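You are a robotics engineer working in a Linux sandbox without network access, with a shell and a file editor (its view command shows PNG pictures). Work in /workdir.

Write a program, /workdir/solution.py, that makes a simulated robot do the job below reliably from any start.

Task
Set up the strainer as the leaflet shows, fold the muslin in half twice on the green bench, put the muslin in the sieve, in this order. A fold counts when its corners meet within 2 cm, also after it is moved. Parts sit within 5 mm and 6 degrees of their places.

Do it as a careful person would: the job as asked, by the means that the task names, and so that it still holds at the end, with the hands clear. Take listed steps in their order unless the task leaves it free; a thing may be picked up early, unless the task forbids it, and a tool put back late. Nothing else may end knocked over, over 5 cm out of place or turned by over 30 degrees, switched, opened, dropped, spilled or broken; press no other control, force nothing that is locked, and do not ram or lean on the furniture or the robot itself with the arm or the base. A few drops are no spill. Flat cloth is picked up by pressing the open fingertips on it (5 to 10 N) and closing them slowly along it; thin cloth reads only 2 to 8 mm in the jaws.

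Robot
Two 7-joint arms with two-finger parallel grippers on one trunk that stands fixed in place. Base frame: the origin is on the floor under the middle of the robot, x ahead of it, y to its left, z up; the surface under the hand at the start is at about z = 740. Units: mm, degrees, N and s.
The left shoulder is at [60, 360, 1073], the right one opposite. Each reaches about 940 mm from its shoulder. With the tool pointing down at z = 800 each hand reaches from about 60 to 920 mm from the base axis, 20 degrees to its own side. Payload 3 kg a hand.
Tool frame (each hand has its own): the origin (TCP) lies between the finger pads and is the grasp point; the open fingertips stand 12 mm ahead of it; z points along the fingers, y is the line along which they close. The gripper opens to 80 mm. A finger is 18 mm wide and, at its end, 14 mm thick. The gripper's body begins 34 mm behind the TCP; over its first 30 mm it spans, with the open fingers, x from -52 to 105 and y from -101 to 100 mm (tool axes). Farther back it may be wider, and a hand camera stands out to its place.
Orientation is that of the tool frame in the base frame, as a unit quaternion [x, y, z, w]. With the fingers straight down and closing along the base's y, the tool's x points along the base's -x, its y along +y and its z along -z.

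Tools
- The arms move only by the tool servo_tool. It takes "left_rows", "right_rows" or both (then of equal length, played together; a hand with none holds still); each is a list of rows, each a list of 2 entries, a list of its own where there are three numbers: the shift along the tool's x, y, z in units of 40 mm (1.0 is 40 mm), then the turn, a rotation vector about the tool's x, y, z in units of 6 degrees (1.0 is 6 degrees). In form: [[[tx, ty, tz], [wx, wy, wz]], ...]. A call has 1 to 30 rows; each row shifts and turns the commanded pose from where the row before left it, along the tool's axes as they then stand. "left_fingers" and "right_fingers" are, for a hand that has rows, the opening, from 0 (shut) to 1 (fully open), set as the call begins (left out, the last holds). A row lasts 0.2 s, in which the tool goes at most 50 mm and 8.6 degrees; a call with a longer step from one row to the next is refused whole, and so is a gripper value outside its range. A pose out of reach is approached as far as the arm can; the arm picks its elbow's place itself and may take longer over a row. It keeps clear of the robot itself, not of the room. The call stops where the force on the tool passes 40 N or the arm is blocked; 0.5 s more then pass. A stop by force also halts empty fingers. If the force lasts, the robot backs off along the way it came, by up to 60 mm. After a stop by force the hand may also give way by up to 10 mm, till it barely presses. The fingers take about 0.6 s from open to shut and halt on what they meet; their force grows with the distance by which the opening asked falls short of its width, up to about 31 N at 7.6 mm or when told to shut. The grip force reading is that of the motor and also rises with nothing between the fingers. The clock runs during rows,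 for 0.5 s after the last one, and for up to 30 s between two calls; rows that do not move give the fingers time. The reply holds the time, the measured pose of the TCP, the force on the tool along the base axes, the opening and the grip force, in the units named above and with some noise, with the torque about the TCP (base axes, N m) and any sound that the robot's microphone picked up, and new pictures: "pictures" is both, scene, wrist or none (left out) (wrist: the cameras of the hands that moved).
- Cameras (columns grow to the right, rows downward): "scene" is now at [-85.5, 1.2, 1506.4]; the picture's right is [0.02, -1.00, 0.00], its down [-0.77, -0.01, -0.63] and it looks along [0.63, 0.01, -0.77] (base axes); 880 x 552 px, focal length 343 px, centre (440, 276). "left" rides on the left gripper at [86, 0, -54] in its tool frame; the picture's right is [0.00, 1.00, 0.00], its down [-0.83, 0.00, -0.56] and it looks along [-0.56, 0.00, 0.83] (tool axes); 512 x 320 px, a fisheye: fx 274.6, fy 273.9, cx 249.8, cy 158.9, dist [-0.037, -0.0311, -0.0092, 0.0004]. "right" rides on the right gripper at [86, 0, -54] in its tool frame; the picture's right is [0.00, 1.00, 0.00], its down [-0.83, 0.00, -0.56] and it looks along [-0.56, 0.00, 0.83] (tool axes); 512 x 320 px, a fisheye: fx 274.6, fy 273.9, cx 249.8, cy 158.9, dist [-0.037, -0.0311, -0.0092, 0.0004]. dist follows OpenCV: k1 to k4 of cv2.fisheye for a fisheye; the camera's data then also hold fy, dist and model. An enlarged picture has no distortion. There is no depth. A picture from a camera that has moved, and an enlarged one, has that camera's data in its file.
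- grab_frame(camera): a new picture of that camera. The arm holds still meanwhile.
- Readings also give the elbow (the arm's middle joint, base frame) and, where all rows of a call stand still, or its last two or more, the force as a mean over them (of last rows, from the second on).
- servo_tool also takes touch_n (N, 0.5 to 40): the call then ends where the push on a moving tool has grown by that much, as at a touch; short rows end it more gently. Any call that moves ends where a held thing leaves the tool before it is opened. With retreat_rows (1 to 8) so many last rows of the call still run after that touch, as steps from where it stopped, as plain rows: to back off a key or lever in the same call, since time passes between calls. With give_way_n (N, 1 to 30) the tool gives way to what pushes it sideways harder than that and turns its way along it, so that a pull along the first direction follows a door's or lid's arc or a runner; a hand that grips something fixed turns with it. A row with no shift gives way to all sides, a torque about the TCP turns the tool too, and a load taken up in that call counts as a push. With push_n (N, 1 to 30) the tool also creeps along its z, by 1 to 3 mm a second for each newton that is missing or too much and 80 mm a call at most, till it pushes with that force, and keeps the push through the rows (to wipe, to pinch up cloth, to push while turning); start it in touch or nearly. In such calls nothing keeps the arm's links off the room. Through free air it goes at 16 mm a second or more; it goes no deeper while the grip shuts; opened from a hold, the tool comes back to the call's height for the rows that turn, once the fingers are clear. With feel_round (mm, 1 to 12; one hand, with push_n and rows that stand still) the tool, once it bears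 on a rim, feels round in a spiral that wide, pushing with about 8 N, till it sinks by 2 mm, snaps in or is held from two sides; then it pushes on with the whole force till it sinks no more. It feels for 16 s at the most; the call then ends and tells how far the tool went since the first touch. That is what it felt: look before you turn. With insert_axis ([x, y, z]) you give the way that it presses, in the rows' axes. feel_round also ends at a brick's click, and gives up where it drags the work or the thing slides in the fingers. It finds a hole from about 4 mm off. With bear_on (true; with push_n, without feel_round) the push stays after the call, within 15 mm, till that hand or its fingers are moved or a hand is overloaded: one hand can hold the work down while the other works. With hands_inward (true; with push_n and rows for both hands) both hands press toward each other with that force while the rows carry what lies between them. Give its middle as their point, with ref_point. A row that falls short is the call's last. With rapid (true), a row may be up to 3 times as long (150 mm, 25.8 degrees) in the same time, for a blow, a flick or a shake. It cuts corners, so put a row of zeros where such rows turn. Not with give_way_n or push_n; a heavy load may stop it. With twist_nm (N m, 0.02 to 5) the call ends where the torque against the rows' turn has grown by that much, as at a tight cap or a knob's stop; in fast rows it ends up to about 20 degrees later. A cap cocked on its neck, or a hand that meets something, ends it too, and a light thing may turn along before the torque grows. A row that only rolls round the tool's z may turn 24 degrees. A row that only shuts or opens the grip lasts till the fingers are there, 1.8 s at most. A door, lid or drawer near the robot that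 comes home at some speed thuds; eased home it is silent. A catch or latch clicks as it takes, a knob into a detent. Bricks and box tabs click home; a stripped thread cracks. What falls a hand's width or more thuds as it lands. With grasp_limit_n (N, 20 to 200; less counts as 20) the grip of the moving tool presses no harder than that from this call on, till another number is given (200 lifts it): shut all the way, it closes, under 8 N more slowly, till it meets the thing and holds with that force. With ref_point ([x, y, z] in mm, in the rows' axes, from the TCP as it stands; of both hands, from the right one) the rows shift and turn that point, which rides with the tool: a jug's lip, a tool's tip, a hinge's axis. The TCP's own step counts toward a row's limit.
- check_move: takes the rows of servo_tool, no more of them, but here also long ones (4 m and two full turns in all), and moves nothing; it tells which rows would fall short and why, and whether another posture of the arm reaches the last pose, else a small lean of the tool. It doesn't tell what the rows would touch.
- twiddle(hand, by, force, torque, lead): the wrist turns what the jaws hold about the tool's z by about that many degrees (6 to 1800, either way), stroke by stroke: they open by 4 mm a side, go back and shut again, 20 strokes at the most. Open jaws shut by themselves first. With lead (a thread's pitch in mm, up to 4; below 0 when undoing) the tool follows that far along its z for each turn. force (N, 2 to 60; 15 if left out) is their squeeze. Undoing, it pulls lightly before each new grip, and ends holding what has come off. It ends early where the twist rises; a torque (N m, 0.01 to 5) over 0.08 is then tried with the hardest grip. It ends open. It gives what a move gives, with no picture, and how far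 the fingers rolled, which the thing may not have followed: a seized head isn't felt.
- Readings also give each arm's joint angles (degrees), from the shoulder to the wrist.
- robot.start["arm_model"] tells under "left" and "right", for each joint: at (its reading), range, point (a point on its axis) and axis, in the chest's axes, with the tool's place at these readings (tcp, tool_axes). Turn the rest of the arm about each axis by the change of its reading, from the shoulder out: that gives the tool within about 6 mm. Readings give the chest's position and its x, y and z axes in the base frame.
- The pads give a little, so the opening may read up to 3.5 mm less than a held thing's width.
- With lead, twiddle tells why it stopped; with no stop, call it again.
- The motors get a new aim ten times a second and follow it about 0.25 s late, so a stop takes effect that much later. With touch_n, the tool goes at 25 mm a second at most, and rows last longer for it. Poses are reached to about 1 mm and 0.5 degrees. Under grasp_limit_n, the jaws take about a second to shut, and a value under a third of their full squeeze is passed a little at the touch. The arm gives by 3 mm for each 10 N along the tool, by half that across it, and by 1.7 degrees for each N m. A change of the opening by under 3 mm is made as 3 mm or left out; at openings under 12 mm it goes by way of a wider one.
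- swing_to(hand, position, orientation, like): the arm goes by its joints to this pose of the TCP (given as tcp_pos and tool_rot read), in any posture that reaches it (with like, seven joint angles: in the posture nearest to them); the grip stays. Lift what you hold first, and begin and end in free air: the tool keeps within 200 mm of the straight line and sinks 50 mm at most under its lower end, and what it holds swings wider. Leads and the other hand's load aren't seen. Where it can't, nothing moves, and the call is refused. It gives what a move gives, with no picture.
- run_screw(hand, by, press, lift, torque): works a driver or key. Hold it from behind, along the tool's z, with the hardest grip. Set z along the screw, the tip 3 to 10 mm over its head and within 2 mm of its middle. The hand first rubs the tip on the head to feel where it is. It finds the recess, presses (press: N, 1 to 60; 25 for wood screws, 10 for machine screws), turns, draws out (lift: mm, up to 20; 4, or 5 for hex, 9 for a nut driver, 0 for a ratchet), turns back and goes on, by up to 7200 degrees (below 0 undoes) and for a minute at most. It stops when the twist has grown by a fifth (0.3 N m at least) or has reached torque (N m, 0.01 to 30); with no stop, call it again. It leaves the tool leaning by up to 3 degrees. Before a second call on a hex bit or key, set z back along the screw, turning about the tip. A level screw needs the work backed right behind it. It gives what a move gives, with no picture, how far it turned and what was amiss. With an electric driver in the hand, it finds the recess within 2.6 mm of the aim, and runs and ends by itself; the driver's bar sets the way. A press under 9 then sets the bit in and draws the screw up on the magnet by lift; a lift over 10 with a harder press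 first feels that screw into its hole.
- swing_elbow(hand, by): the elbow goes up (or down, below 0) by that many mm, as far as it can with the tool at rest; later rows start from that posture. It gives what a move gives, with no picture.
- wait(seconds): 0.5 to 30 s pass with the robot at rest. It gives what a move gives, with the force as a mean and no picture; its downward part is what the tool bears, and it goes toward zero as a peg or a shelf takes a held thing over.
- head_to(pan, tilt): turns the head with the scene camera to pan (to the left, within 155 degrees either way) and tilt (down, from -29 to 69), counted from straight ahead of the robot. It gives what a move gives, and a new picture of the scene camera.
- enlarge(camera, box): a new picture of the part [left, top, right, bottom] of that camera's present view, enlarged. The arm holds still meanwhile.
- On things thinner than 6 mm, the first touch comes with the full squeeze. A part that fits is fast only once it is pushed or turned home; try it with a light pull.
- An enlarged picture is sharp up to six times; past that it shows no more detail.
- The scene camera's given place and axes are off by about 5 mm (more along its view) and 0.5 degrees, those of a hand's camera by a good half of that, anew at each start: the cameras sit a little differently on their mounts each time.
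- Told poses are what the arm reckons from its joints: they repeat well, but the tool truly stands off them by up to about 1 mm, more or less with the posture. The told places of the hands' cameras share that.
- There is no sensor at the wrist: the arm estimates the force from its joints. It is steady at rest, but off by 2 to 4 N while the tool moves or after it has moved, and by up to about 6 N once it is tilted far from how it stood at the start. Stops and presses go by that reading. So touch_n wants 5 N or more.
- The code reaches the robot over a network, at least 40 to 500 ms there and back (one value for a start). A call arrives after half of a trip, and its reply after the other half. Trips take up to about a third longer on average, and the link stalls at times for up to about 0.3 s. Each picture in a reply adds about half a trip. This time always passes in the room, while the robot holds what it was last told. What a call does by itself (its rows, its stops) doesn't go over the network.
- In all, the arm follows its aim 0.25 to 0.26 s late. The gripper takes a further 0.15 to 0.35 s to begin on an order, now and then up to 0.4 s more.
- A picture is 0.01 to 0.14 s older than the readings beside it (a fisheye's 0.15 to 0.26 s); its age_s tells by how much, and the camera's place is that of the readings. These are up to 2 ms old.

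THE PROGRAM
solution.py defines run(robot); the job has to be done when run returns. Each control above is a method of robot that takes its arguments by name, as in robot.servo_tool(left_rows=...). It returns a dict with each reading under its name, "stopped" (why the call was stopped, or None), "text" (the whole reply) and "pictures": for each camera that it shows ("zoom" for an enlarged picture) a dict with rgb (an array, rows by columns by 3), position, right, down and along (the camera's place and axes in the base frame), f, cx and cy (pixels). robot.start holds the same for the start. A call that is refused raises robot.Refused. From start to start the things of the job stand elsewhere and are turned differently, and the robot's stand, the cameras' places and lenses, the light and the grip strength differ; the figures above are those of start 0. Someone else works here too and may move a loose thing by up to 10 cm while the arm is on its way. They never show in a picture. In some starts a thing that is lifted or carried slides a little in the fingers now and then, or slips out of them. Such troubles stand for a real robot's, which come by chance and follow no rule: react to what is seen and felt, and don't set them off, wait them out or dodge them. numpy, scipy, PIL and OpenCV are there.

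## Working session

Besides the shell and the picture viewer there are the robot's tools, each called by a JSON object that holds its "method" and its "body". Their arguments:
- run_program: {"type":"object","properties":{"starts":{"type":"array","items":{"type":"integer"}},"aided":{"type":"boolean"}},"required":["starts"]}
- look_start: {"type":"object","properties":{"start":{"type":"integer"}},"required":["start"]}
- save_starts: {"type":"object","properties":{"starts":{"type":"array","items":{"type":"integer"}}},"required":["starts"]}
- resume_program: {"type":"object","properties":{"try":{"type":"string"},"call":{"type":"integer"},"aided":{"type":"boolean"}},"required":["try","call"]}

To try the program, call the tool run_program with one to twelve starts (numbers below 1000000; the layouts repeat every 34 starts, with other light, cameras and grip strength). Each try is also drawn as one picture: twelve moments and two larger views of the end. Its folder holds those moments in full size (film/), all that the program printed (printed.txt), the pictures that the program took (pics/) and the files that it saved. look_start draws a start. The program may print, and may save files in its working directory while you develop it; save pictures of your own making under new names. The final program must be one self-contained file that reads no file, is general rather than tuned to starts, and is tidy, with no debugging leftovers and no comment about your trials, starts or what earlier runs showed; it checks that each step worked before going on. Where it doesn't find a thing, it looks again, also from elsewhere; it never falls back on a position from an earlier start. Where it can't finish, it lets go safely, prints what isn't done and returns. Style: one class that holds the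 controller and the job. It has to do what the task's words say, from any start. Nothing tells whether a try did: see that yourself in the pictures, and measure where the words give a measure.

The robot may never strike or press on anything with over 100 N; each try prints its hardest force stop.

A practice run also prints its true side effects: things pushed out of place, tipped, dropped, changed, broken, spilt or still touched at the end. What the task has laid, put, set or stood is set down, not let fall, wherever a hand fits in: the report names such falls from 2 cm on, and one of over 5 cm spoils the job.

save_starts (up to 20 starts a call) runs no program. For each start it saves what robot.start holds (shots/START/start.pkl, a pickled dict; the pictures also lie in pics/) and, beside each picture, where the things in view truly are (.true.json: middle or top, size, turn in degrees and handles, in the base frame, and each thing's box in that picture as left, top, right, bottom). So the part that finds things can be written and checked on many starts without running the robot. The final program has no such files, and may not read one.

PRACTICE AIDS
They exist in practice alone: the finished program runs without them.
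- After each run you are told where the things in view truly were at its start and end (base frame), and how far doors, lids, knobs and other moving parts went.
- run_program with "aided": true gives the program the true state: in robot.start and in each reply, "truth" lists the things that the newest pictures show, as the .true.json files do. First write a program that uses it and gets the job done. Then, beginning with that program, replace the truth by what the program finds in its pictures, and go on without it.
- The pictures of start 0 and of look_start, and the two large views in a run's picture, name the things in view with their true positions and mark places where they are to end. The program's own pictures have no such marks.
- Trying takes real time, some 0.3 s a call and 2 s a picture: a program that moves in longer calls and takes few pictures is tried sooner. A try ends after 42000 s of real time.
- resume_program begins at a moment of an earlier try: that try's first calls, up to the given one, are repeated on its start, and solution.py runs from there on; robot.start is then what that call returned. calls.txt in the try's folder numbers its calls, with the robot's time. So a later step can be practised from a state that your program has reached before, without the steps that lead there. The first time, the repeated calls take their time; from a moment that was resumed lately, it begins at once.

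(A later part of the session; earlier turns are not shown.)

```bash
cd /workdir && ls && ls src dev && wc -l src/* && cat src/10_head.py
```

```text
__pycache__
build.py
dev
pics
runs
shots
solution.py
src
start0
view
dev:
b.sh
base.py
calls.py
col.py
e1.py
e10.py
e11.py
e12.py
e13.py
e14.py
e15.py
e16.py
e17.py
e18.py
e2.py
e3.py
e4.py
e5.py
e6.py
e7.py
e8.py
e9.py
ed.py
embed.py
full.py
ht.py
kin.py
last.py
lg.sh
lint.py
list.py
mk.sh
mont.py
off.py
pk.py
r1.py
r2.py
r3.py
r4.py
r5.py
r6.py
r7.py
r8.py
r9.py
rs.py
sheet.py
src_bak1
st.py
t1.py
t2.py
t3.py
t4.py
t5.py
t6.py
t7.py
t8.py
tops.py
wrap.py

src:
10_head.py
15_cloth_vision.py
20_room.py
30_strainer.py
40_muslin.py
90_job.py
  413 src/10_head.py
   40 src/15_cloth_vision.py
  504 src/20_room.py
  288 src/30_strainer.py
  246 src/40_muslin.py
   61 src/90_job.py
 1552 total
"""Set up the strainer, fold the muslin in half twice and lay it in the sieve.

Lengths are in mm and angles in degrees; poses are 4 x 4 matrices in the base frame.
"""
from itertools import islice, product

import cv2
import numpy as np
from scipy import ndimage
from scipy.spatial.transform import Rotation

HANDS = ("left", "right")
SIDE = {"left": 1, "right": -1}
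BENCH = 740.0
AHEAD, LEFT, UP = np.eye(3)
TIP = 12.0                       # from the TCP to the fingertips
STILL = [[0, 0, 0], [0, 0, 0]]

# Colours, and their tints (log R/G, log B/G) counted from the tint of the bench.
GREEN, CREAM, WOOD, OTHER, UNSEEN = range(5)
TINTS = np.float32([[0, 0], [0.30, 0.06], [0.27, 0.2], [0.47, -0.17], [-0.3, 0.5]])
TINT_COLOURS = np.uint8([GREEN, CREAM, CREAM, WOOD, OTHER])

NOTCHES = (-75.0, 0.0, 75.0)
RIM = 75.0                       # height of the tub
BAR = 18.0                       # width and height of a bearer's bar
BLOCK = 38.0                     # height of its end blocks
BEVEL = 0.35                     # wooden edges are rounded
NOTCH_FLOOR = 65.0
SIEVE_WALL = 113.5               # from the sieve's middle to the middle of a wall
MESH = 4.0                       # from the sieve's foot to its mesh
CLOTH = 323.0                    # side of the muslin
CORNER_GRIP = 30.0               # from the folded muslin's corners to where it is carried
HANG = 37.0                      # roll of the hand at which it then hangs flat
SQUARE = np.array([[-1, 1, 0], [-1, -1, 0], [1, -1, 0], [1, 1, 0]]) / 2


# ---------------------------------------------------------------- geometry

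def unit(vector):
    vector = np.asarray(vector, float)
    return vector / np.maximum(np.linalg.norm(vector, axis=-1, keepdims=True), 1e-9)


def heading(angle):
    return np.array([np.cos(np.radians(angle)), np.sin(np.radians(angle)), 0.0])


def bearing(vector):
    return np.degrees(np.arctan2(vector[1], vector[0]))


def wrap(angle, period=360):
    return (angle + period / 2) % period - period / 2


def level(point, z=BENCH):
    return np.array([point[0], point[1], z], float)


def span(a, b):
    """Distance between two points as seen from above."""
    return float(np.hypot(a[0] - b[0], a[1] - b[1]))


def turn(vector):
    return Rotation.from_rotvec(vector, degrees=True).as_matrix()


def turn_vector(matrix):
    return Rotation.from_matrix(matrix[:3, :3]).as_rotvec(degrees=True)


def frame(position, axes=np.eye(3)):
    pose = np.eye(4)
    pose[:3, :3], pose[:3, 3] = axes, position
    return pose


def shifted(pose, by):
    return frame(pose[:3, 3] + by, pose[:3, :3])


def at_height(pose, z):
    return frame(level(pose[:3, 3], z), pose[:3, :3])


def place(pose, points):
    return np.asarray(points, float) @ pose[:3, :3].T + pose[:3, 3]


def relative(base, pose):
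    return np.linalg.inv(base) @ pose


def between(a, b, share):
    axes = a[:3, :3] @ turn(turn_vector(relative(a, b)) * share)
    return frame(a[:3, 3] + (b[:3, 3] - a[:3, 3]) * share, axes)


def rows_through(poses):
    return [[(change[:3, 3] / 40).tolist(), (turn_vector(change) / 6).tolist()]
            for change in map(relative, poses, poses[1:])]


def tool_pose(position, yaw=0.0, lean=(0, 0, 0)):
    """Fingers down, camera behind the heading yaw, wrist tipped toward lean by its length."""
    return frame(position, turn(np.cross(UP, lean)) @ turn(UP * yaw) @ np.diag([-1.0, 1, -1]))


def tool_yaw(pose):
    return bearing(np.cross(pose[:3, 1], UP) - pose[:3, 0])


def shoulder(hand):
    return np.array([60.0, 360.0 * SIDE[hand], 1073.0])


def first_hits(origin, rays, boxes):
    """Distance along each ray to each box, infinite where it misses."""
    with np.errstate(divide="ignore", invalid="ignore"):
        ends = (boxes - origin) / rays[:, None, None]
    enter, leave = ends.min(2).max(2), ends.max(2).min(2)
    return np.where((enter < leave) & (enter > 0), enter, np.inf)


# ---------------------------------------------------------------- shapes of the parts

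def corners_of(boxes):
    """Boxes given as (x0, x1, y0, y1, z0, z1), as pairs of a low and a high corner."""
    return np.sort(np.reshape(np.array(boxes, float), (-1, 3, 2))).transpose(0, 2, 1)


def solid(name, colour, boxes, lining=()):
    """A union of boxes with points along its convex edges; a pale lining only hides things."""
    tones = np.array([colour] * len(boxes) + [CREAM] * len(lining))
    boxes = corners_of(boxes)
    edges = []
    for box, axis, i, j in product(boxes, range(3), (0, 1), (0, 1)):
        u, v = (axis + 1) % 3, (axis + 2) % 3
        count = int(np.ptp(box[:, axis]) / 7) + 3
        for share in (np.arange(count) + 0.5) / count:
            point = box[0] + share * (box[1] - box[0])
            point[u], point[v] = box[i, u], box[j, v]
            edges.append((point, np.eye(3)[u] * (2 * i - 1), np.eye(3)[v] * (2 * j - 1)))
    edges = np.array(edges)
    for a, b in ((1, 1), (1, -1), (-1, 1)):
        probe = (edges[:, 0] + 0.2 * (a * edges[:, 1] + b * edges[:, 2]))[:, None]
        edges = edges[~((probe >= boxes[:, 0]) & (probe <= boxes[:, 1])).all(2).any(1)]
    if colour == WOOD:
        edges[:, 0] -= BEVEL * (edges[:, 1] + edges[:, 2])
    return {"name": name, "colour": colour, "boxes": np.vstack([boxes, corners_of(lining)]),
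            "tones": tones, "edges": edges, "rest": BENCH - boxes[:, 0, 2].min(),
            "period": 180 if name == "bearer" else 90}


def tub_shape(half=120.0, wall=4.0, notch=20.0):
    cuts = [-half] + [y + s * notch / 2 for y in NOTCHES for s in (-1, 1)] + [half]
    boxes = [(-half, half, -half, half, 0, wall)]
    for s in (-1, 1):
        across = (s * (half - wall), s * half)
        boxes += [(-half, half, *across, 0, RIM), (*across, -half, half, 0, NOTCH_FLOOR)]
        boxes += [(*across, a, b, NOTCH_FLOOR, RIM) for a, b in zip(cuts[::2], cuts[1::2])]
    return solid("tub", CREAM, boxes)


def bearer_shape(wide, high, half=139.5):
    bar = (-BAR / 2, BAR / 2)
    blocks = [(s * (half - BAR), s * half, -wide / 2, wide / 2, -high / 2, high / 2) for s in (-1, 1)]
    return solid("bearer", WOOD, [(BAR - half, half - BAR, *bar, *bar)] + blocks)


def sieve_shape(half=118.0, wall=9.0, height=36.0):
    boxes = []
    for s in (-1, 1):
        across = (s * (half - wall), s * half)
        boxes += [(-half, half, *across, 0, height), (*across, -half, half, 0, height)]
    return solid("sieve", WOOD, boxes, [(wall - half, half - wall, wall - half, half - wall, 0, MESH)])


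def hand_shape(opening):
    """What the fingers hide from their own camera."""
    boxes = []
    for s in (-1, 1):
        boxes += [(-12, 12, s * (opening / 2 - 1), s * (opening / 2 + 22), -40, TIP + 3),
                  (-18, 18, s * (opening / 2 + 5), s * (opening / 2 + 60), -60, -5)]
    return {"boxes": corners_of(boxes), "tones": np.full(len(boxes), OTHER)}


# The origin lies in the middle of the foot; that of a bearer in the middle of its bar.
TUB, SIEVE = tub_shape(), sieve_shape()
BEARER, TOPPLED = bearer_shape(BAR, BLOCK), bearer_shape(BLOCK, BAR)

# How far a pose may be off (shift, turn): resting flat, free, in the jaws, on a camera's mount.
FLAT = np.array([30, 30, 0.05, 0.01, 0.01, 10.0])
FREE = np.array([30, 30, 15, 6, 6, 10.0])
HELD = np.array([20, 0.7, 8, 1.5, 6, 0.4])
MOUNT = {"scene": np.array([5, 5, 9, 0.5, 0.5, 0.5]),
         "left": np.array([3, 3, 5, 0.3, 0.3, 0.3]),
         "right": np.array([3, 3, 5, 0.3, 0.3, 0.3])}


def part(shape, pose, freedom=FLAT):
    return {"shape": shape, "pose": pose, "freedom": freedom, "match": 0.0}


# ---------------------------------------------------------------- pictures

def camera_pose(view):
    return view["told"] @ frame(view["mount"][:3], turn(view["mount"][3:]))


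def project(view, points):
    """Pixel columns and rows of base-frame points; -1 for those out of sight."""
    x, y, z = np.moveaxis(place(np.linalg.inv(camera_pose(view)), points), -1, 0)
    radius = np.hypot(x, y) + 1e-9
    angle = np.arctan2(radius, z)
    if view.get("dist") is None:
        scale, seen = 1 / np.maximum(z, 1e-3), z > 0
    else:
        scale = angle * np.polyval([*view["dist"][::-1], 1], angle ** 2) / radius
        seen = angle < 0.95
    return (np.where(seen, view["cx"] + view["f"] * scale * x, -1),
            np.where(seen, view["cy"] + view.get("fy", view["f"]) * scale * y, -1))


def colours_at(view, points):
    column, row = project(view, points)
    return ndimage.map_coordinates(view["colours"], [row, column], order=0, cval=UNSEEN)


def rgb_at(view, points):
    column, row = project(view, points)
    return cv2.remap(view["smooth"], np.float32(column), np.float32(row), cv2.INTER_LINEAR)


def ground_grid(low, high, cell, z=BENCH):
    """Points of a level rectangle: the first index runs along x, the second along y."""
    x, y = np.mgrid[low[0]:high[0]:cell, low[1]:high[1]:cell]
    return np.dstack([x, y, np.full(x.shape, z)])


def cast(view, points, things):
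    """Distance from the camera to the first of the things toward each point, and its colour."""
    eye = camera_pose(view)[:3, 3]
    rays = unit(points - eye)
    depth, colour = np.full(len(rays), np.inf), np.full(len(rays), GREEN)
    for thing in things:
        pose = thing["pose"]
        hits = first_hits(place(np.linalg.inv(pose), eye), rays @ pose[:3, :3],
                          thing["shape"]["boxes"])
        colour = np.where(hits.min(1) < depth, thing["shape"]["tones"][hits.argmin(1)], colour)
        depth = np.minimum(depth, hits.min(1))
    return depth, colour


def outline(view, thing, things):
    """Points where the thing should stand out from another colour, normals, size of a pixel."""
    pose, shape = thing["pose"], thing["shape"]
    points = place(pose, shape["edges"][:, 0])
    a, b = (shape["edges"][:, i] @ pose[:3, :3].T for i in (1, 2))
    sight = points - camera_pose(view)[:3, 3]
    normals = unit(np.cross(np.cross(a, b), sight))
    normals *= np.sign((normals * (a + b)).sum(1))[:, None]
    keep = ((a * sight).sum(1) * (b * sight).sum(1) < 0) & (colours_at(view, points) != UNSEEN)
    points, normals, distance = points[keep], normals[keep], np.linalg.norm(sight[keep], axis=1)
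    pixel = distance / view["f"]
    depth, behind = cast(view, points + (2.2 * pixel[:, None] + 0.7) * normals, things + view["hand"])
    keep = (depth > distance) & (behind != shape["colour"]) & (behind != OTHER)
    return points[keep], normals[keep], pixel[keep]


def filled(view, thing, others):
    """The share of the thing's visible surface that shows its colour."""
    edges = thing["shape"]["edges"]
    points = place(thing["pose"], edges[:, 0] - 4 * (edges[:, 1] + edges[:, 2]))
    in_front = cast(view, points, others)[0] > np.linalg.norm(points - camera_pose(view)[:3, 3], axis=1)
    colours = colours_at(view, points)[in_front]
    return ((colours == thing["shape"]["colour"]).sum() + 5) / ((colours != UNSEEN).sum() + 5)


def find_edges(view, colour, points, normals, reach):
    """How far along each normal the colour ends, and where it does end within the reach."""
    steps = np.linspace(-1.25, 1.25, 41)
    probes = points[:, None] + normals[:, None] * (reach[:, None] * steps)[..., None]
    colours = colours_at(view, probes)
    inside = (colours == colour) * 1.0 - ((colours != colour) & (colours != UNSEEN))
    total = np.cumsum(inside, 1)
    change = (2 * total[:, 4:-4] - total[:, :-8] - total[:, 8:]) / 8
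    best = np.argmax(change - 0.2 * np.abs(steps[4:-4]), 1)
    slope = (np.diff(rgb_at(view, probes), axis=1) ** 2).sum(2) ** 1.5 + 1e-6
    slope *= np.abs(np.arange(40) - 4 - best[:, None]) <= 7
    offset = slope @ (steps[1:] + steps[:-1]) / 2 / slope.sum(1) * reach
    return offset, change.max(1) > 0.7


def leverage(pose, points, normals):
    """How far the points go along their normals as the pose shifts and turns in its own axes."""
    moments = np.radians(np.cross(points - pose[:3, 3], normals))
    return np.hstack([normals @ pose[:3, :3], moments @ pose[:3, :3]])


def fit(views, movers, others=(), reaches=(16, 10, 6, 3, 3), cameras=()):
    """Move the parts, and the cameras named, till their outlines agree with the views.

    Each part's match becomes the share of its outline that was seen in place.
    """
    mounts = {view["camera"]: view["mount"] for view in views if view["camera"] in cameras}
    slack = np.concatenate([m["freedom"] for m in movers] + [MOUNT[name] for name in mounts])
    moved = np.concatenate([np.zeros(6 * len(movers)), *mounts.values()])
    for reach in reaches:
        rows, offsets, noises = [np.zeros((0, len(slack)))], [[]], [[]]
        for index, thing in enumerate(movers):
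            matched = [np.zeros(4)]
            for view in views:
                points, normals, pixel = outline(view, thing, [*movers, *others])
                if not len(points):
                    continue
                offset, found = find_edges(view, thing["shape"]["colour"], points, normals,
                                           np.maximum(reach, 4 * pixel))
                matched.append(found & (np.abs(offset) < np.maximum(2, 1.5 * pixel)))
                row = np.zeros((len(points), len(slack) // 6, 6))
                row[:, index] = leverage(thing["pose"], points, normals)
                if view["camera"] in mounts:
                    column = len(movers) + list(mounts).index(view["camera"])
                    row[:, column] = -leverage(camera_pose(view), points, normals)
                rows.append(row.reshape(len(points), -1)[found])
                offsets.append(offset[found])
                noises.append(np.hypot(0.2, 0.5 * pixel[found]))
            thing["match"] = np.concatenate(matched).mean()
        rows, offsets, noises = np.vstack(rows), np.concatenate(offsets), np.concatenate(noises)
        step = np.zeros(len(slack))
        for scale in (reach, reach / 2, reach / 4, reach / 6, reach / 6):
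            misfit = (offsets - rows @ step) / np.maximum(scale, 1.5 * noises)
            weighted = rows.T / (1 + misfit ** 2) / (3 * noises) ** 2
            step = np.linalg.solve(weighted @ rows + np.diag(slack ** -2.0),
                                   weighted @ offsets - moved / slack ** 2)
        moved += step
        steps = step.reshape(-1, 6)
        for thing, change in zip(movers, steps):
            thing["pose"] = thing["pose"] @ frame(change[:3], turn(change[3:]))
        for mount, change in zip(mounts.values(), steps[len(movers):]):
            mount += change


def likely_poses(view, shape, colours, area, known, count):
    """The poses on the bench at which the part's footprint is best filled by these colours."""
    cell = 4.0
    grid = ground_grid(*area, cell, shape["rest"])
    boxes = shape["boxes"][shape["tones"] == shape["colour"]]
    bottom, top = boxes[:, 0, 2].min(), BAR / 2 if shape is BEARER else boxes[:, 1, 2].max()
    mask = np.ones(grid.shape[:2], bool)
    for height in (bottom + 8, top - 4):
        mask &= np.isin(colours_at(view, grid + UP * height), colours)
        mask[mask] = cast(view, grid[mask] + UP * height, known)[1] != shape["colour"]
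    patch = ground_grid((-200, -200), (201, 201), cell, 0)[..., None, :]
    yaws = np.arange(0, shape["period"], 3)
    scores = []
    for yaw in yaws:
        local = (patch @ turn(UP * yaw))[..., :2]
        gap = np.maximum(boxes[:, 0, :2] - local, local - boxes[:, 1, :2]).max(-1).min(-1)
        core, band = gap <= 0, (gap > 8) & (gap < 22)
        scores.append(cv2.filter2D(np.float32(mask), -1, core / core.sum() - 0.7 * band / band.sum(),
                                   borderType=cv2.BORDER_CONSTANT))
    best, which = np.max(scores, 0), np.argmax(scores, 0)
    poses = []
    while len(poses) < count and best.max() > 0.3:
        spot = np.unravel_index(best.argmax(), best.shape)
        poses.append(frame(grid[spot], turn(UP * yaws[which[spot]])))
        local = np.abs(place(np.linalg.inv(poses[-1]), grid)[..., :2])
        best[(local < 1.5 * boxes[:, 1, :2].max(0) + 8).all(2)] = 0
    return poses


def stray_wood(views, spot, known, cell=5.0):
    """Clouds of points near a spot at which all views show wood that the known parts do not explain."""
    grid = level(spot) + np.moveaxis(np.mgrid[-320:320:cell, -320:320:cell, 4:230:cell], 0, -1)
    kept = sum(colours_at(view, grid) == WOOD for view in views) >= 3
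    points = grid[kept]
    votes = np.zeros(len(points))
    for view in views:
        depth, tone = cast(view, points, known + view["hand"])
        colours = colours_at(view, points)
        in_sight = (depth > np.linalg.norm(points - camera_pose(view)[:3, 3], axis=1)) & (colours != UNSEEN)
        votes += in_sight * np.where(colours == WOOD, tone != WOOD, -len(views))
    kept[kept] = votes >= 2
    pieces = ndimage.label(ndimage.binary_dilation(kept, iterations=3))[0][kept]
    clouds = [grid[kept][pieces == piece] for piece in np.unique(pieces)]
    return sorted((cloud for cloud in clouds if np.linalg.norm(np.ptp(cloud, axis=0)) > 150), key=len)[::-1]


def free_poses(shape, cloud):
    """Poses of a wooden part that are worth trying on a cloud of points."""
    axes = np.linalg.svd(cloud - cloud.mean(0), full_matrices=False)[2]
    if shape is SIEVE:
        normal = axes[2] * np.sign(axes[2, 2])
        trials = [np.transpose([axes[0], np.cross(normal, axes[0]), normal]) @ turn(UP * yaw) for yaw in range(0, 90, 3)]
        trials = [min(trials, key=lambda trial: np.ptp(np.percentile(cloud @ trial, [2, 98], axis=0), axis=0).sum())]
    else:
        across = unit(np.cross(UP, axes[0]))
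        trials = [np.transpose([axes[0], across, np.cross(axes[0], across)]) @ turn(AHEAD * roll)
                  for roll in range(0, 180, 45)]
    for trial in trials:
        ends = np.percentile(cloud @ trial, [1, 99], axis=0)
        ends -= [shape["boxes"][:, 0].min(0), shape["boxes"][:, 1].max(0)]
        for offset in product(*[pair if np.ptp(pair) > 20 else [pair.mean()] for pair in ends.T]):
            yield frame(trial @ offset, trial)


def right_way_up(bearer):
    """The same bearer as a standing or a toppled one, whichever has its z axis most nearly up."""
    return max((dict(bearer, shape=shape, pose=bearer["pose"] @ frame(0, turn(AHEAD * 90 * k)))
                for k, shape in enumerate([BEARER, TOPPLED] * 2)), key=lambda option: option["pose"][2, 2])
```

```bash
cd /workdir && cat src/15_cloth_vision.py
```

```text
def cloth_region(view, grid, allowed, seed, front=0.0):
    """The cells joined to the seed that look like it.

    Paper and plastic are bluer than muslin; the floor before the bench's front is darker.
    """
    logs = np.log(cv2.GaussianBlur(rgb_at(view, grid), (0, 0), 0.8) + 4)
    blueness = logs[..., 2] - logs[..., 0]
    near = np.linalg.norm(grid - grid[seed], axis=2) < 50
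    pale = allowed & (colours_at(view, grid) != GREEN)
    pale &= (grid[..., 0] > front) | (logs[..., 0] > np.median(logs[near & pale, 0]) - 0.3)
    paper = ndimage.binary_opening(pale & (blueness > np.median(blueness[near & pale]) + 0.05), iterations=3)
    pieces, _ = ndimage.label(ndimage.binary_opening(pale & ~paper, iterations=2))
    return ndimage.binary_fill_holes((pieces == pieces[seed]) & (pieces > 0))


def four_corners(points):
    """The largest quadrilateral among the points: near left, near right, far right, far left."""
    hull = points[cv2.convexHull(np.float32(points[:, :2]), returnPoints=False)[:, 0]]
    chords = hull[None] - hull[:, None]
    areas = np.cross(chords[:, :, None], chords[:, None])[..., 2]
    i, j = np.unravel_index(np.ptp(areas, axis=2).argmax(), areas.shape[:2])
    corners = hull[[i, areas[i, j].argmin(), j, areas[i, j].argmax()]]
    return max((np.roll(corners, k, 0) for k in range(4)), key=lambda corners: (corners * SQUARE).sum())


def oblong(middle, size, yaw=0.0):
    return place(frame(level(middle), turn(UP * yaw)), SQUARE * [*size, 0])


def yaw_of(corners, size=(1, 1)):
    """The turn of the oblong of this size that fits the corners best."""
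    model = SQUARE * [*size, 0]
    return bearing([(model * corners).sum(), np.cross(model, corners)[:, 2].sum()])


def misshape(corners, size):
    """How far the corners lie from those of an oblong of this size."""
    return np.linalg.norm(corners - oblong(corners.mean(0), size, yaw_of(corners, size)), axis=1).max()
```

```bash
cd /workdir && cat src/20_room.py
```

```text
# ---------------------------------------------------------------- room for the hands

MAP_LOW, MAP_HIGH, MAP_CELL = (0, -1100), (1300, 1100), 4.0
TALL = BENCH + 270               # what is not recognised counts as high as the leaflet
REACH = 786.0                    # from the shoulder to the wrist, seen from above
WRIST_RANGE = 150.0
PARKED = {hand: tool_pose([300, 640 * SIDE[hand], 1120], -20 * SIDE[hand]) for hand in HANDS}
PARKED_JOINTS = [-49, -33, 0, 144, 0, 69, -69]


def lattice(xs, ys, zs, pitch=12):
    axes = [np.linspace(a, b, int(np.ceil(abs(b - a) / pitch)) + 1) for a, b in (xs, ys, zs)]
    return np.array(list(product(*axes)))


# The undersides of the gripper's body, its camera and the wrist, in the tool's frame.
BODY = np.vstack([lattice((-52, 52), (-101, 101), (-34, -34)),
                  lattice((52, 108), (-28, 28), (-34, -34)),
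                  lattice((-85, 85), (-85, 85), (-140, -140), 24)])


def fingertips(opening):
    return np.vstack([lattice((-9, 9), (s * opening / 2, s * (opening / 2 + 14)), (TIP, TIP), 7)
                      for s in (-1, 1)])


def underside(shape):
    low, high = shape["boxes"][:, 0].min(0), shape["boxes"][:, 1].max(0)
    return lattice((low[0], high[0]), (low[1], high[1]), (low[2], low[2]))


def map_cells(points):
    cells = np.round((points[..., :2] - MAP_LOW) / MAP_CELL).astype(int)
    last = (np.subtract(MAP_HIGH, MAP_LOW) / MAP_CELL).astype(int) - 1
    return tuple(np.moveaxis(np.clip(cells, 0, last), -1, 0))


def headroom(heights, points):
    """The least height of the points over what lies under them."""
    return (points[:, 2] - heights[map_cells(points)]).min()


def wrist_turn(hand, pose):
    """About how far the last joint stands from the middle of its range."""
    return wrap(tool_yaw(pose) - bearing(pose[:3, 3] - shoulder(hand)) + 45 * SIDE[hand])


def stretch_of(hand, pose):
    return span(place(pose, [0, 0, -200]), shoulder(hand))


def crowding(hand, pose):
    """By how much the wrist is nearer to the shoulder than the elbow can fold."""
    drop = shoulder(hand)[2] - place(pose, [0, 0, -200])[2]
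    return 88 + np.sqrt(max(232 ** 2 - drop ** 2, 0)) - stretch_of(hand, pose)


def in_reach(hand, pose, reach=REACH):
    return (crowding(hand, pose) <= 0 and stretch_of(hand, pose) <= reach
            and span(place(pose, [0, 0, -200]), shoulder(hand) * [1, -1, 1]) > 235
            and abs(wrist_turn(hand, pose)) < WRIST_RANGE)


def leaned_in(hand, pose, most=25.0, reach=REACH - 25):
    """The pose with the wrist tipped toward the shoulder, or away, as far as the reach calls for."""
    lean = np.clip(np.array([stretch_of(hand, pose) - reach, crowding(hand, pose) + 5]) / 3.3, 0, most)
    toward = unit(level(shoulder(hand) - pose[:3, 3], 0))
    return frame(pose[:3, 3], turn(np.cross(UP, toward) * (lean[0] - lean[1])) @ pose[:3, :3])


def sweep(hand, start, goal, bow=0, pace=150):
    """Poses from start to goal, turning the way that the wrist allows, bowed toward the robot."""
    azimuths = [bearing(pose[:3, 3] - shoulder(hand)) for pose in (start, goal)]
    yaw = wrist_turn(hand, goal) - wrist_turn(hand, start) + azimuths[1] - azimuths[0]
    unturned = frame(goal[:3, 3], turn(-UP * yaw) @ goal[:3, :3])
    length = max(np.linalg.norm(goal[:3, 3] - start[:3, 3]) + 2 * abs(bow), 4.6 * abs(yaw))
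    poses = []
    for share in np.linspace(0, 1, int(length / pace) + 2):
        pose, bulge = between(start, unturned, share), np.sin(np.pi * share)
        pose = frame(pose[:3, 3] - bow * bulge * AHEAD, turn(UP * yaw * share) @ pose[:3, :3])
        outward = unit(level(pose[:3, 3] - shoulder(hand), 0))
        poses.append(shifted(pose, outward * np.clip(350 - stretch_of(hand, pose), 0, 160 * bulge)))
    return poses


def symmetries(shape):
    return [frame(0, turn(UP * yaw)) for yaw in range(0, 360, shape["period"])]


def off_by(thing, pose):
    """How far the ends of a part lie from where they would at this pose."""
    marks = np.array([(120, 0, 0), (-120, 0, 0), (0, 120, 0), (0, -120, 0)])[:len(symmetries(thing["shape"]))]
    return min(np.linalg.norm(place(relative(pose, thing["pose"] @ same), marks) - marks, axis=1).max()
               for same in symmetries(thing["shape"]))


def grips_of(shape):
    """Ways to grip a part, the best first: the tool in the part's frame as it comes and as it holds.

    Jaws that come rolled, to keep clear of something, turn the part square to them as they shut.
    Only grips marked exact are good for fitting the part.
    """
    if shape is SIEVE:
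        spots = [((x, y, 21), abs(x) / 15, x == 0) for x in (0, 50, -50) for y in (SIEVE_WALL, -SIEVE_WALL)]
        rolls = [(0, 0)]
    else:
        spots = [((-x, 0, 0), abs(x - 62) / 40, x in (62, 75) and shape is BEARER)
                 for x in (62, 75, 30, 0, 100, -40, -80)]
        spots += [((x, 0, 14 if shape is BEARER else 0), 4, False) for x in (-130, 130)]
        rolls = [(0, 0), (0, 4), (12, 4), (-12, 4), (18, 4), (-18, 4), (24, 6), (-24, 6)]
        if shape is TOPPLED:
            rolls = [(0, 6), (12, 10), (-12, 10)]
    grips = []
    for (spot, cost, exact), (roll, rise) in product(spots, rolls):
        back = frame([0, 0, -rise])
        grips.append({"come": tool_pose(spot, 0, (0, roll, 0)) @ back, "hold": tool_pose(spot) @ back,
                      "cost": cost + abs(roll) / 8 + rise / 8, "exact": exact, "roll": roll})
    return sorted(grips, key=lambda grip: grip["cost"])


def tipping(side):
    """The tool's poses, in a toppled bearer's frame, that stand it up by the wing of an end block."""
    pivot = frame([0, -side * BLOCK / 2, -BAR / 2])
    grip = relative(pivot, tool_pose([130.5, side * 17.2, -1.5], 90 * side, 42 * side * LEFT) @ frame([0, 0, -TIP]))
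    return [pivot @ frame(0, turn(AHEAD * side * angle)) @ grip for angle in range(0, 81, 5)]


for _shape, _width, _play in ((BEARER, BAR, 4.8), (TOPPLED, BAR, 0), (SIEVE, 9.0, 3.8)):
    _shape.update(width=_width, play=_play, grips=grips_of(_shape), underside=underside(_shape))


# ---------------------------------------------------------------- handling cloth

def tip_pose(point, height, yaw, lean=(0, 0, 0)):
    """A tool pose given by the place of the fingertips and their height over the bench."""
    return tool_pose(level(point, BENCH + height), yaw, lean) @ frame([0, 0, -TIP])


def hand_pair(middle, height, yaw=0.0, lean=(0, 0, 0)):
    """Both hands back to back at the ends of a crease, the left one toward the heading yaw."""
    arm = heading(yaw) * (CLOTH / 2 - 21)
    return {"left": tip_pose(middle + arm, height, yaw - 180, lean),
            "right": tip_pose(middle - arm, height, yaw, lean)}


def in_step(stations):
    return {hand: [station[hand] for station in stations] for hand in stations[0]}


def scoop_pose(spot, ahead, height, tilt, opening=0.0):
    """Jaws tipped toward the robot, given by the tip of the nearer pad as counted from a spot."""
    return tip_pose(spot + ahead * AHEAD, height, 90, -tilt * AHEAD) @ frame([0, -opening / 2, 0])


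def hanging_pose(point, height, yaw, share, side, lean):
    """The hand on the packet's corner, from lying square to yaw (share 0) to hanging (share 1)."""
    yaw += side * share * HANG
    return tip_pose(point, height, yaw, share * HANG * heading(yaw) + lean)


def laying_arc(top, bottom):
    """Shares of the way and heights by which hanging cloth is laid down trailing."""
    angles = np.linspace(0, np.pi / 2, 10)
    return list(zip(0.75 * np.sin(angles) + angles / (2 * np.pi), bottom + (top - bottom) * np.cos(angles)))


class StrainerJob:
    """The controller of both arms and the job that it does with them."""

    def __init__(self, robot):
        self.robot = robot
        self.readings = dict(robot.start)
        self.mounts = {camera: np.zeros(6) for camera in MOUNT}
        self.bench_tints = {}
        self.overview = None
        self.area = None
        self.front = None
        self.tub = self.sieve = None
        self.bearers = []
        self.cloth_map = self.tall_map = None
        self.cloth = None
        self.folds = 0
        self.open_side = None
        self.load = None
        self.grips_tried = []

    # ------------------------------------------------------------ moving

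    def pose(self, hand):
        axes = Rotation.from_quat(self.readings[hand + "_tool_rot"]).as_matrix()
        return frame(self.readings[hand + "_tcp_pos"], axes)

    def opening(self, hand):
        return self.readings[hand + "_opening"]

    def servo(self, **arguments):
        """One call of the arms. Tells whether it ended at a touch; any other stop is an error."""
        reply = self.robot.servo_tool(**arguments)
        self.readings.update(reply)
        touched = "touch_n" in arguments and "asked" in (reply["stopped"] or "")
        if reply["stopped"] and not touched:
            raise RuntimeError(reply["stopped"])
        return touched

    def move(self, paths, step=49, opening=None, settle=0, **options):
        """Lead the hands, in step, through their poses by at most step mm a row."""
        paths = {hand: [self.pose(hand), *np.reshape(path, (-1, 4, 4))]
                 for hand, path in paths.items()}
        rows = {hand: [] for hand in paths}
        for leg in range(1, max(map(len, paths.values()))):
            ends = {hand: (path + [path[-1]] * leg)[leg - 1:leg + 1] for hand, path in paths.items()}
            count = int(max(max(np.linalg.norm(b[:3, 3] - a[:3, 3]) / step,
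                                np.linalg.norm(turn_vector(relative(a, b))) / 8.4)
                            for a, b in ends.values())) + 1
            for hand, (a, b) in ends.items():
                rows[hand] += [between(a, b, (i + 1) / count) for i in range(count)]
        rows = {hand: rows_through([paths[hand][0], *poses] + poses[-1:] * settle)
                for hand, poses in rows.items()}
        for first in range(0, max(map(len, rows.values())), 30):
            arguments = {hand + "_rows": rows[hand][first:first + 30] for hand in rows}
            if opening is not None and first == 0:
                arguments.update({hand + "_fingers": opening / 80 for hand in rows})
            if self.servo(**arguments, **options):
                return True
        if any(span(path[-1][:3, 3], self.pose(hand)[:3, 3]) > 12 for hand, path in paths.items()):
            raise RuntimeError("an arm fell short of its goal")
        return False

    def set_fingers(self, hands, opening, rows=4, **options):
        for hand in hands:
            options.update({hand + "_rows": [STILL] * rows, hand + "_fingers": opening / 80})
        self.servo(**options)

    def shift(self, hands, by, **options):
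        return self.move({hand: shifted(self.pose(hand), by) for hand in hands}, **options)

    def route(self, hand, goal, heights, load=(), margin=40):
        """Poses that take a hand and the points of its load over everything, the lowest way."""
        points = np.vstack([BODY, fingertips(self.opening(hand)), np.reshape(load, (-1, 3))])
        routes = []
        for bow in (0, -70, 70, 140, 210) if len(load) else (0,):
            poses = sweep(hand, self.pose(hand), goal, bow, 32 if len(load) else 37)
            if bow > 0 and min(pose[0, 3] for pose in poses) < min(self.area[0, 0] + 70, poses[0][0, 3]):
                continue
            levels = [pose[2, 3] + max(margin - headroom(heights, place(pose, points)), 0)
                      for pose in poses]
            levels = ndimage.maximum_filter1d(levels, 3)
            apart = np.abs(np.arange(len(poses)) - np.arange(len(poses))[:, None])
            levels = (levels - 30 * apart).max(1)
            routes.append((levels.max() + abs(bow) / 7, list(map(at_height, poses, levels))))
        return min(routes, key=lambda route: route[0])[1] + [goal]

    def travel(self, goals, **options):
        heights = self.heights(24)
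        goals = {hand: goal for hand, goal in goals.items()
                 if not np.allclose(place(goal, BODY), place(self.pose(hand), BODY), atol=3)
                 or options}
        if goals:
            self.move({hand: self.route(hand, goal, heights) for hand, goal in goals.items()},
                      **options)

    def can_follow(self, hand, poses):
        """Whether the arm could go through these poses from where it is."""
        poses = [self.pose(hand), *poses]
        path = poses[:1] + [pose for a, b in zip(poses, poses[1:]) for pose in sweep(hand, a, b, 0, 220)[1:]]
        return "every row" in self.robot.check_move(**{hand + "_rows": rows_through(path)[:30]})["text"]

    def park(self, hands=HANDS):
        """Take the arms, elbows included, out of the way and out of the head's view."""
        self.travel({hand: PARKED[hand] for hand in hands})
        for hand in hands:
            if np.abs(np.subtract(self.readings[hand + "_joint angles"], PARKED_JOINTS)).max() > 25:
                self.readings.update(self.robot.swing_to(
                    hand=hand, position=PARKED[hand][:3, 3].tolist(), like=PARKED_JOINTS,
                    orientation=Rotation.from_matrix(PARKED[hand][:3, :3]).as_quat().tolist()))

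    def joint_places(self, hand):
        model = self.robot.start["arm_model"][hand]
        pose = frame(self.readings["chest position"], np.transpose(self.readings["chest axes"]))
        places = []
        for point, axis, zero, angle in zip(model["point"], model["axis"], model["at"],
                                            self.readings[hand + "_joint angles"]):
            places.append(place(pose, point))
            pose = pose @ frame(point, turn(unit(axis) * (angle - zero))) @ frame(np.negative(point))
        return places

    # ------------------------------------------------------------ looking

    def arms_mask(self, view):
        """The pixels of the head's view that the arms may cover."""
        mask = np.zeros(view["colours"].shape, np.uint8)
        ball = unit(list(product((-1, 0, 1), repeat=3)))
        eye = camera_pose(view)
        for hand in HANDS:
            tool = self.pose(hand)
            joints = [level(shoulder(hand)), *self.joint_places(hand), place(tool, [0, 0, -240])]
            clouds = [np.vstack([a + 115 * ball, b + 115 * ball]) for a, b in zip(joints, joints[1:])]
            for cloud in clouds + [place(tool, np.vstack([BODY, fingertips(80)]))]:
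                cloud = cloud[(cloud - eye[:3, 3]) @ eye[:3, 2] > 20]
                if len(cloud):
                    cv2.fillConvexPoly(mask, cv2.convexHull(np.int32(project(view, cloud)).T.copy()), 1)
        return mask > 0

    def view_of(self, camera, picture):
        """A picture with its camera's place and the colour of each pixel."""
        smooth = cv2.GaussianBlur(np.float32(picture["rgb"]), (0, 0), 0.7)
        logs = np.log(smooth + 4)
        tint = logs[..., ::2] - logs[..., 1:2]
        green = (tint.sum(2) < -0.35) & (tint[..., 0] < -0.1) & (tint[..., 1] < -0.05)
        if green.mean() > 0.02:
            self.bench_tints[camera] = np.median(tint[green], 0)
        if camera not in self.bench_tints:
            raise RuntimeError("the green bench is not in view")
        tint -= self.bench_tints[camera]
        colours = TINT_COLOURS[((TINTS ** 2).sum(1) - 2 * tint @ TINTS.T).argmin(2)]
        colours[smooth.max(2) < 14] = UNSEEN
        axes = Rotation.from_matrix(np.transpose([picture[k] for k in ("right", "down", "along")]))
        view = dict(picture, camera=camera, mount=self.mounts[camera], hand=[], smooth=smooth,
                    told=frame(picture["position"], axes.as_matrix()), colours=colours)
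        if camera in HANDS:
            view["hand"] = [part(hand_shape(self.opening(camera)), self.pose(camera))]
        else:
            colours[self.arms_mask(view) & ndimage.binary_opening(colours == CREAM, iterations=2)] = UNSEEN
        return view

    def look(self, camera):
        return self.view_of(camera, self.robot.grab_frame(camera=camera)["pictures"][camera])

    def zoom(self, low, high):
        """The head's enlarged view of a rectangle of the bench and what stands on it."""
        corners = list(product(*zip(low[:2], high[:2]), (BENCH, BENCH + 90)))
        columns, rows = project(self.overview, corners)
        height, width = self.overview["colours"].shape
        box = np.clip([columns.min(), rows.min(), columns.max(), rows.max()], 0, [width, height] * 2)
        reply = self.robot.enlarge(camera="scene", box=box.astype(int).tolist())
        return self.view_of("scene", reply["pictures"]["zoom"])

    def zoom_on(self, point, radius):
        return self.zoom(point - radius, point + radius)

    def things(self, *without):
        return [thing for thing in (self.tub, self.sieve, *self.bearers)
                if thing is not None and not any(thing is other for other in without)]

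    def heights(self, margin, *without, cloth=True):
        """A map of the top of everything, each thing widened by the margin."""
        heights = np.full(self.tall_map.shape, BENCH, np.float32)
        if cloth:
            heights[self.cloth_map] += 30
        heights[self.tall_map] = TALL
        for hand in HANDS:
            cv2.circle(heights, np.int32(map_cells(shoulder(hand))[::-1]), int(100 / MAP_CELL), TALL, -1)
        for thing in self.things(*without):
            for box in thing["shape"]["boxes"]:
                corners = place(thing["pose"], list(product(*box.T)))
                layer = np.zeros_like(heights)
                cv2.fillConvexPoly(layer, cv2.convexHull(np.int32(map_cells(corners)[::-1]).T.copy()),
                                   corners[:, 2].max())
                heights = np.maximum(heights, layer)
        size = 2 * round(margin / MAP_CELL) + 1
        return cv2.dilate(heights, cv2.getStructuringElement(cv2.MORPH_ELLIPSE, (size, size)))

    def find_bench(self):
        grid = ground_grid(MAP_LOW, MAP_HIGH, MAP_CELL)
        green = ndimage.binary_opening(colours_at(self.overview, grid) == GREEN, iterations=4)
        pieces, _ = ndimage.label(green)
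        points = grid[green & (np.bincount(pieces.ravel())[pieces] > 0.15 * green.sum())]
        if not len(points):
            raise RuntimeError("the green bench is not in view")
        self.area = np.percentile(points[:, :2], [0.5, 99.5], axis=0)

    def search(self, view, shape, count):
        """Up to count wooden parts of this shape that stand on the bench and are not known yet."""
        found = [part(shape, pose) for pose in likely_poses(view, shape, [WOOD], self.area, self.things(), count + 2)]
        for thing in found:
            fit([view], [thing], self.things())
        found.sort(key=lambda thing: -thing["match"])
        return [thing for thing in found[:count] if thing["match"] > 0.55]

    def find_tub(self, view):
        """Search the bench for the tub with whatever has been seated on it."""
        riders = [thing for thing in self.things() if "seat" in thing]
        options = [part(TUB, pose) for pose in
                   likely_poses(view, TUB, [CREAM, WOOD] if self.tub else [CREAM], self.area, [], 3)]
        for option in options:
            if self.tub:
                option["pose"] = max((option["pose"] @ same for same in symmetries(TUB)),
                                     key=lambda pose: pose[:3, 0] @ self.tub["pose"][:3, 0])
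            for reaches in ((24, 16, 10), (6, 3, 3)):
                fit([view], [option], [part(rider["shape"], option["pose"] @ rider["seat"]) for rider in riders], reaches)
        options = [option for option in options if option["match"] > 0.5]
        if not options:
            raise RuntimeError("the tub is not to be seen")
        self.tub = max(options, key=lambda option: option["match"])
        if not riders:
            self.face_notches([view])

    def face_notches(self, views):
        """Of the tub's two pairs of walls, settle on the one that shows the notches."""
        options = [part(TUB, self.tub["pose"] @ frame(0, turn(UP * yaw))) for yaw in (0, 90)]
        for option in options:
            fit(views, [option], reaches=(3, 3))
        self.tub.update(max(options, key=lambda option: option["match"]))

    def track(self, view, thing):
        """Tells whether a part is still about where it was; keeps the finer pose if it has not moved."""
        before, marks = thing["pose"], thing["shape"]["edges"][:, 0]
        fit([view], [thing], self.things(thing), reaches=(8, 4, 3))
        if thing["match"] < 0.55 or np.abs(place(before, marks) - place(thing["pose"], marks)).max() < 3:
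            thing["pose"] = before
        return thing["match"] >= 0.55

    def still_there(self, view, thing):
        if "seat" not in thing:
            return "lost" not in thing and self.track(view, thing)
        thing["pose"] = self.tub["pose"] @ thing["seat"]
        return filled(view, thing, self.things(thing)) > 0.7

    def missing(self):
        return [SIEVE] * (self.sieve is None) + [BEARER] * (len(NOTCHES) - len(self.bearers))

    def survey(self):
        """Check where everything is, with the arms out of the head's view."""
        self.park()
        view = self.zoom(*self.area)
        if not self.track(view, self.tub):
            self.find_tub(view)
        gone = [thing for thing in self.things(self.tub) if not self.still_there(view, thing)]
        left = self.things(self.tub, *gone)
        self.sieve = next((thing for thing in left if thing["shape"] is SIEVE), None)
        self.bearers = [thing for thing in left if thing["shape"] is not SIEVE]
        if self.missing():
            self.hunt(view, [thing["pose"][:3, 3] for thing in gone])
        self.map_the_rest(view)

    def hunt(self, view, spots):
        """Look from all round for the missing parts, which may lie any way: at these spots, then all over."""
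        front = self.area[0, 0]
        for x, y, _ in spots + [(front + 190, y, 0) for y in (-480, -200, 80, 360)]:
            spot = level((np.clip(x, front + 100, 800), y), BENCH + 60)
            views = [view] + self.look_round({"left" if y > 0 else "right": spot})
            for shape in self.missing():
                self.make_out(views, spot, shape)
            if not self.missing():
                return
        raise RuntimeError(f"a {self.missing()[0]['name']} is nowhere to be seen")

    def make_out(self, views, spot, shape):
        options = [part(shape, pose, FREE) for cloud in stray_wood(views, spot, self.things())[:3]
                   for pose in free_poses(shape, cloud)]
        for option in options:
            fit(views, [option], self.things(), reaches=(20, 12, 6))
        options = sorted(options, key=lambda option: -option["match"])[:4]
        for option in options:
            fit(views, [option], self.things(), reaches=(10, 6, 3, 3))
        best = dict(max(options, key=lambda option: option["match"], default={"match": 0}), freedom=FLAT)
        if best["match"] > 0.6 and shape is SIEVE:
            self.sieve = best
        elif best["match"] > 0.6:
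            self.bearers.append(right_way_up(best))

    def map_the_rest(self, view):
        """Split what covers the bench besides the parts into the muslin and things to keep off."""
        grid = ground_grid(MAP_LOW, MAP_HIGH, MAP_CELL)
        colours = colours_at(view, grid)
        rest = ((grid[..., :2] > self.area[0] + 10) & (grid[..., :2] < self.area[1] - 10)).all(2)
        rest &= (colours != GREEN) & (colours != UNSEEN)
        rest[rest] = np.isinf(cast(view, grid[rest], self.things())[0])
        rest = ndimage.binary_opening(rest, iterations=3)
        pale = rest & (colours == CREAM)
        depth = ndimage.distance_transform_edt(pale) * MAP_CELL
        self.cloth_map = np.zeros_like(rest)
        if depth.max() > 28:
            seed = tuple(np.argwhere(depth > 28)[0])
            self.cloth_map = cloth_region(view, grid, rest, seed)
        if (grid[self.cloth_map, 0] > self.area[1, 0] - 30).any():
            self.cloth_map[:] = False
        self.tall_map = ndimage.binary_opening(rest & ~self.cloth_map, iterations=7)

    def look_round(self, spots):
        """Views from three sides of the spot that is given for each hand."""
        views = []
        for turned in (55, -45, -145):
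            yaws = {hand: bearing(spot - shoulder(hand)) + turned * SIDE[hand] for hand, spot in spots.items()}
            self.travel({hand: leaned_in(hand, tool_pose(spots[hand] - 70 * heading(yaw) + UP * 210, yaw))
                         for hand, yaw in yaws.items()}, opening=80, settle=2)
            views += [self.look(hand) for hand in spots]
        return views

    def calibrate(self, view):
        """Learn how the cameras sit on their mounts from views of the same parts from all round."""
        others = [self.sieve] if self.sieve else self.bearers
        spots = [place(thing["pose"], UP * thing["shape"]["boxes"][:, 1, 2].max()) for thing in (self.tub, *others)]
        spots.sort(key=lambda spot: spot[1])
        if spots[-1][1] - spots[0][1] < 350:
            raise RuntimeError("too few parts of the strainer are to be seen")
        views = [view] + self.look_round({"left": spots[-1], "right": spots[0]})
        fit(views, self.things(), reaches=(30, 30, 20, 12), cameras=["scene"])
        self.face_notches(views)
        fit(views, self.things(), reaches=(10, 6, 4, 3, 3), cameras=MOUNT)
        self.find_bench()
        self.map_the_rest(view)
```

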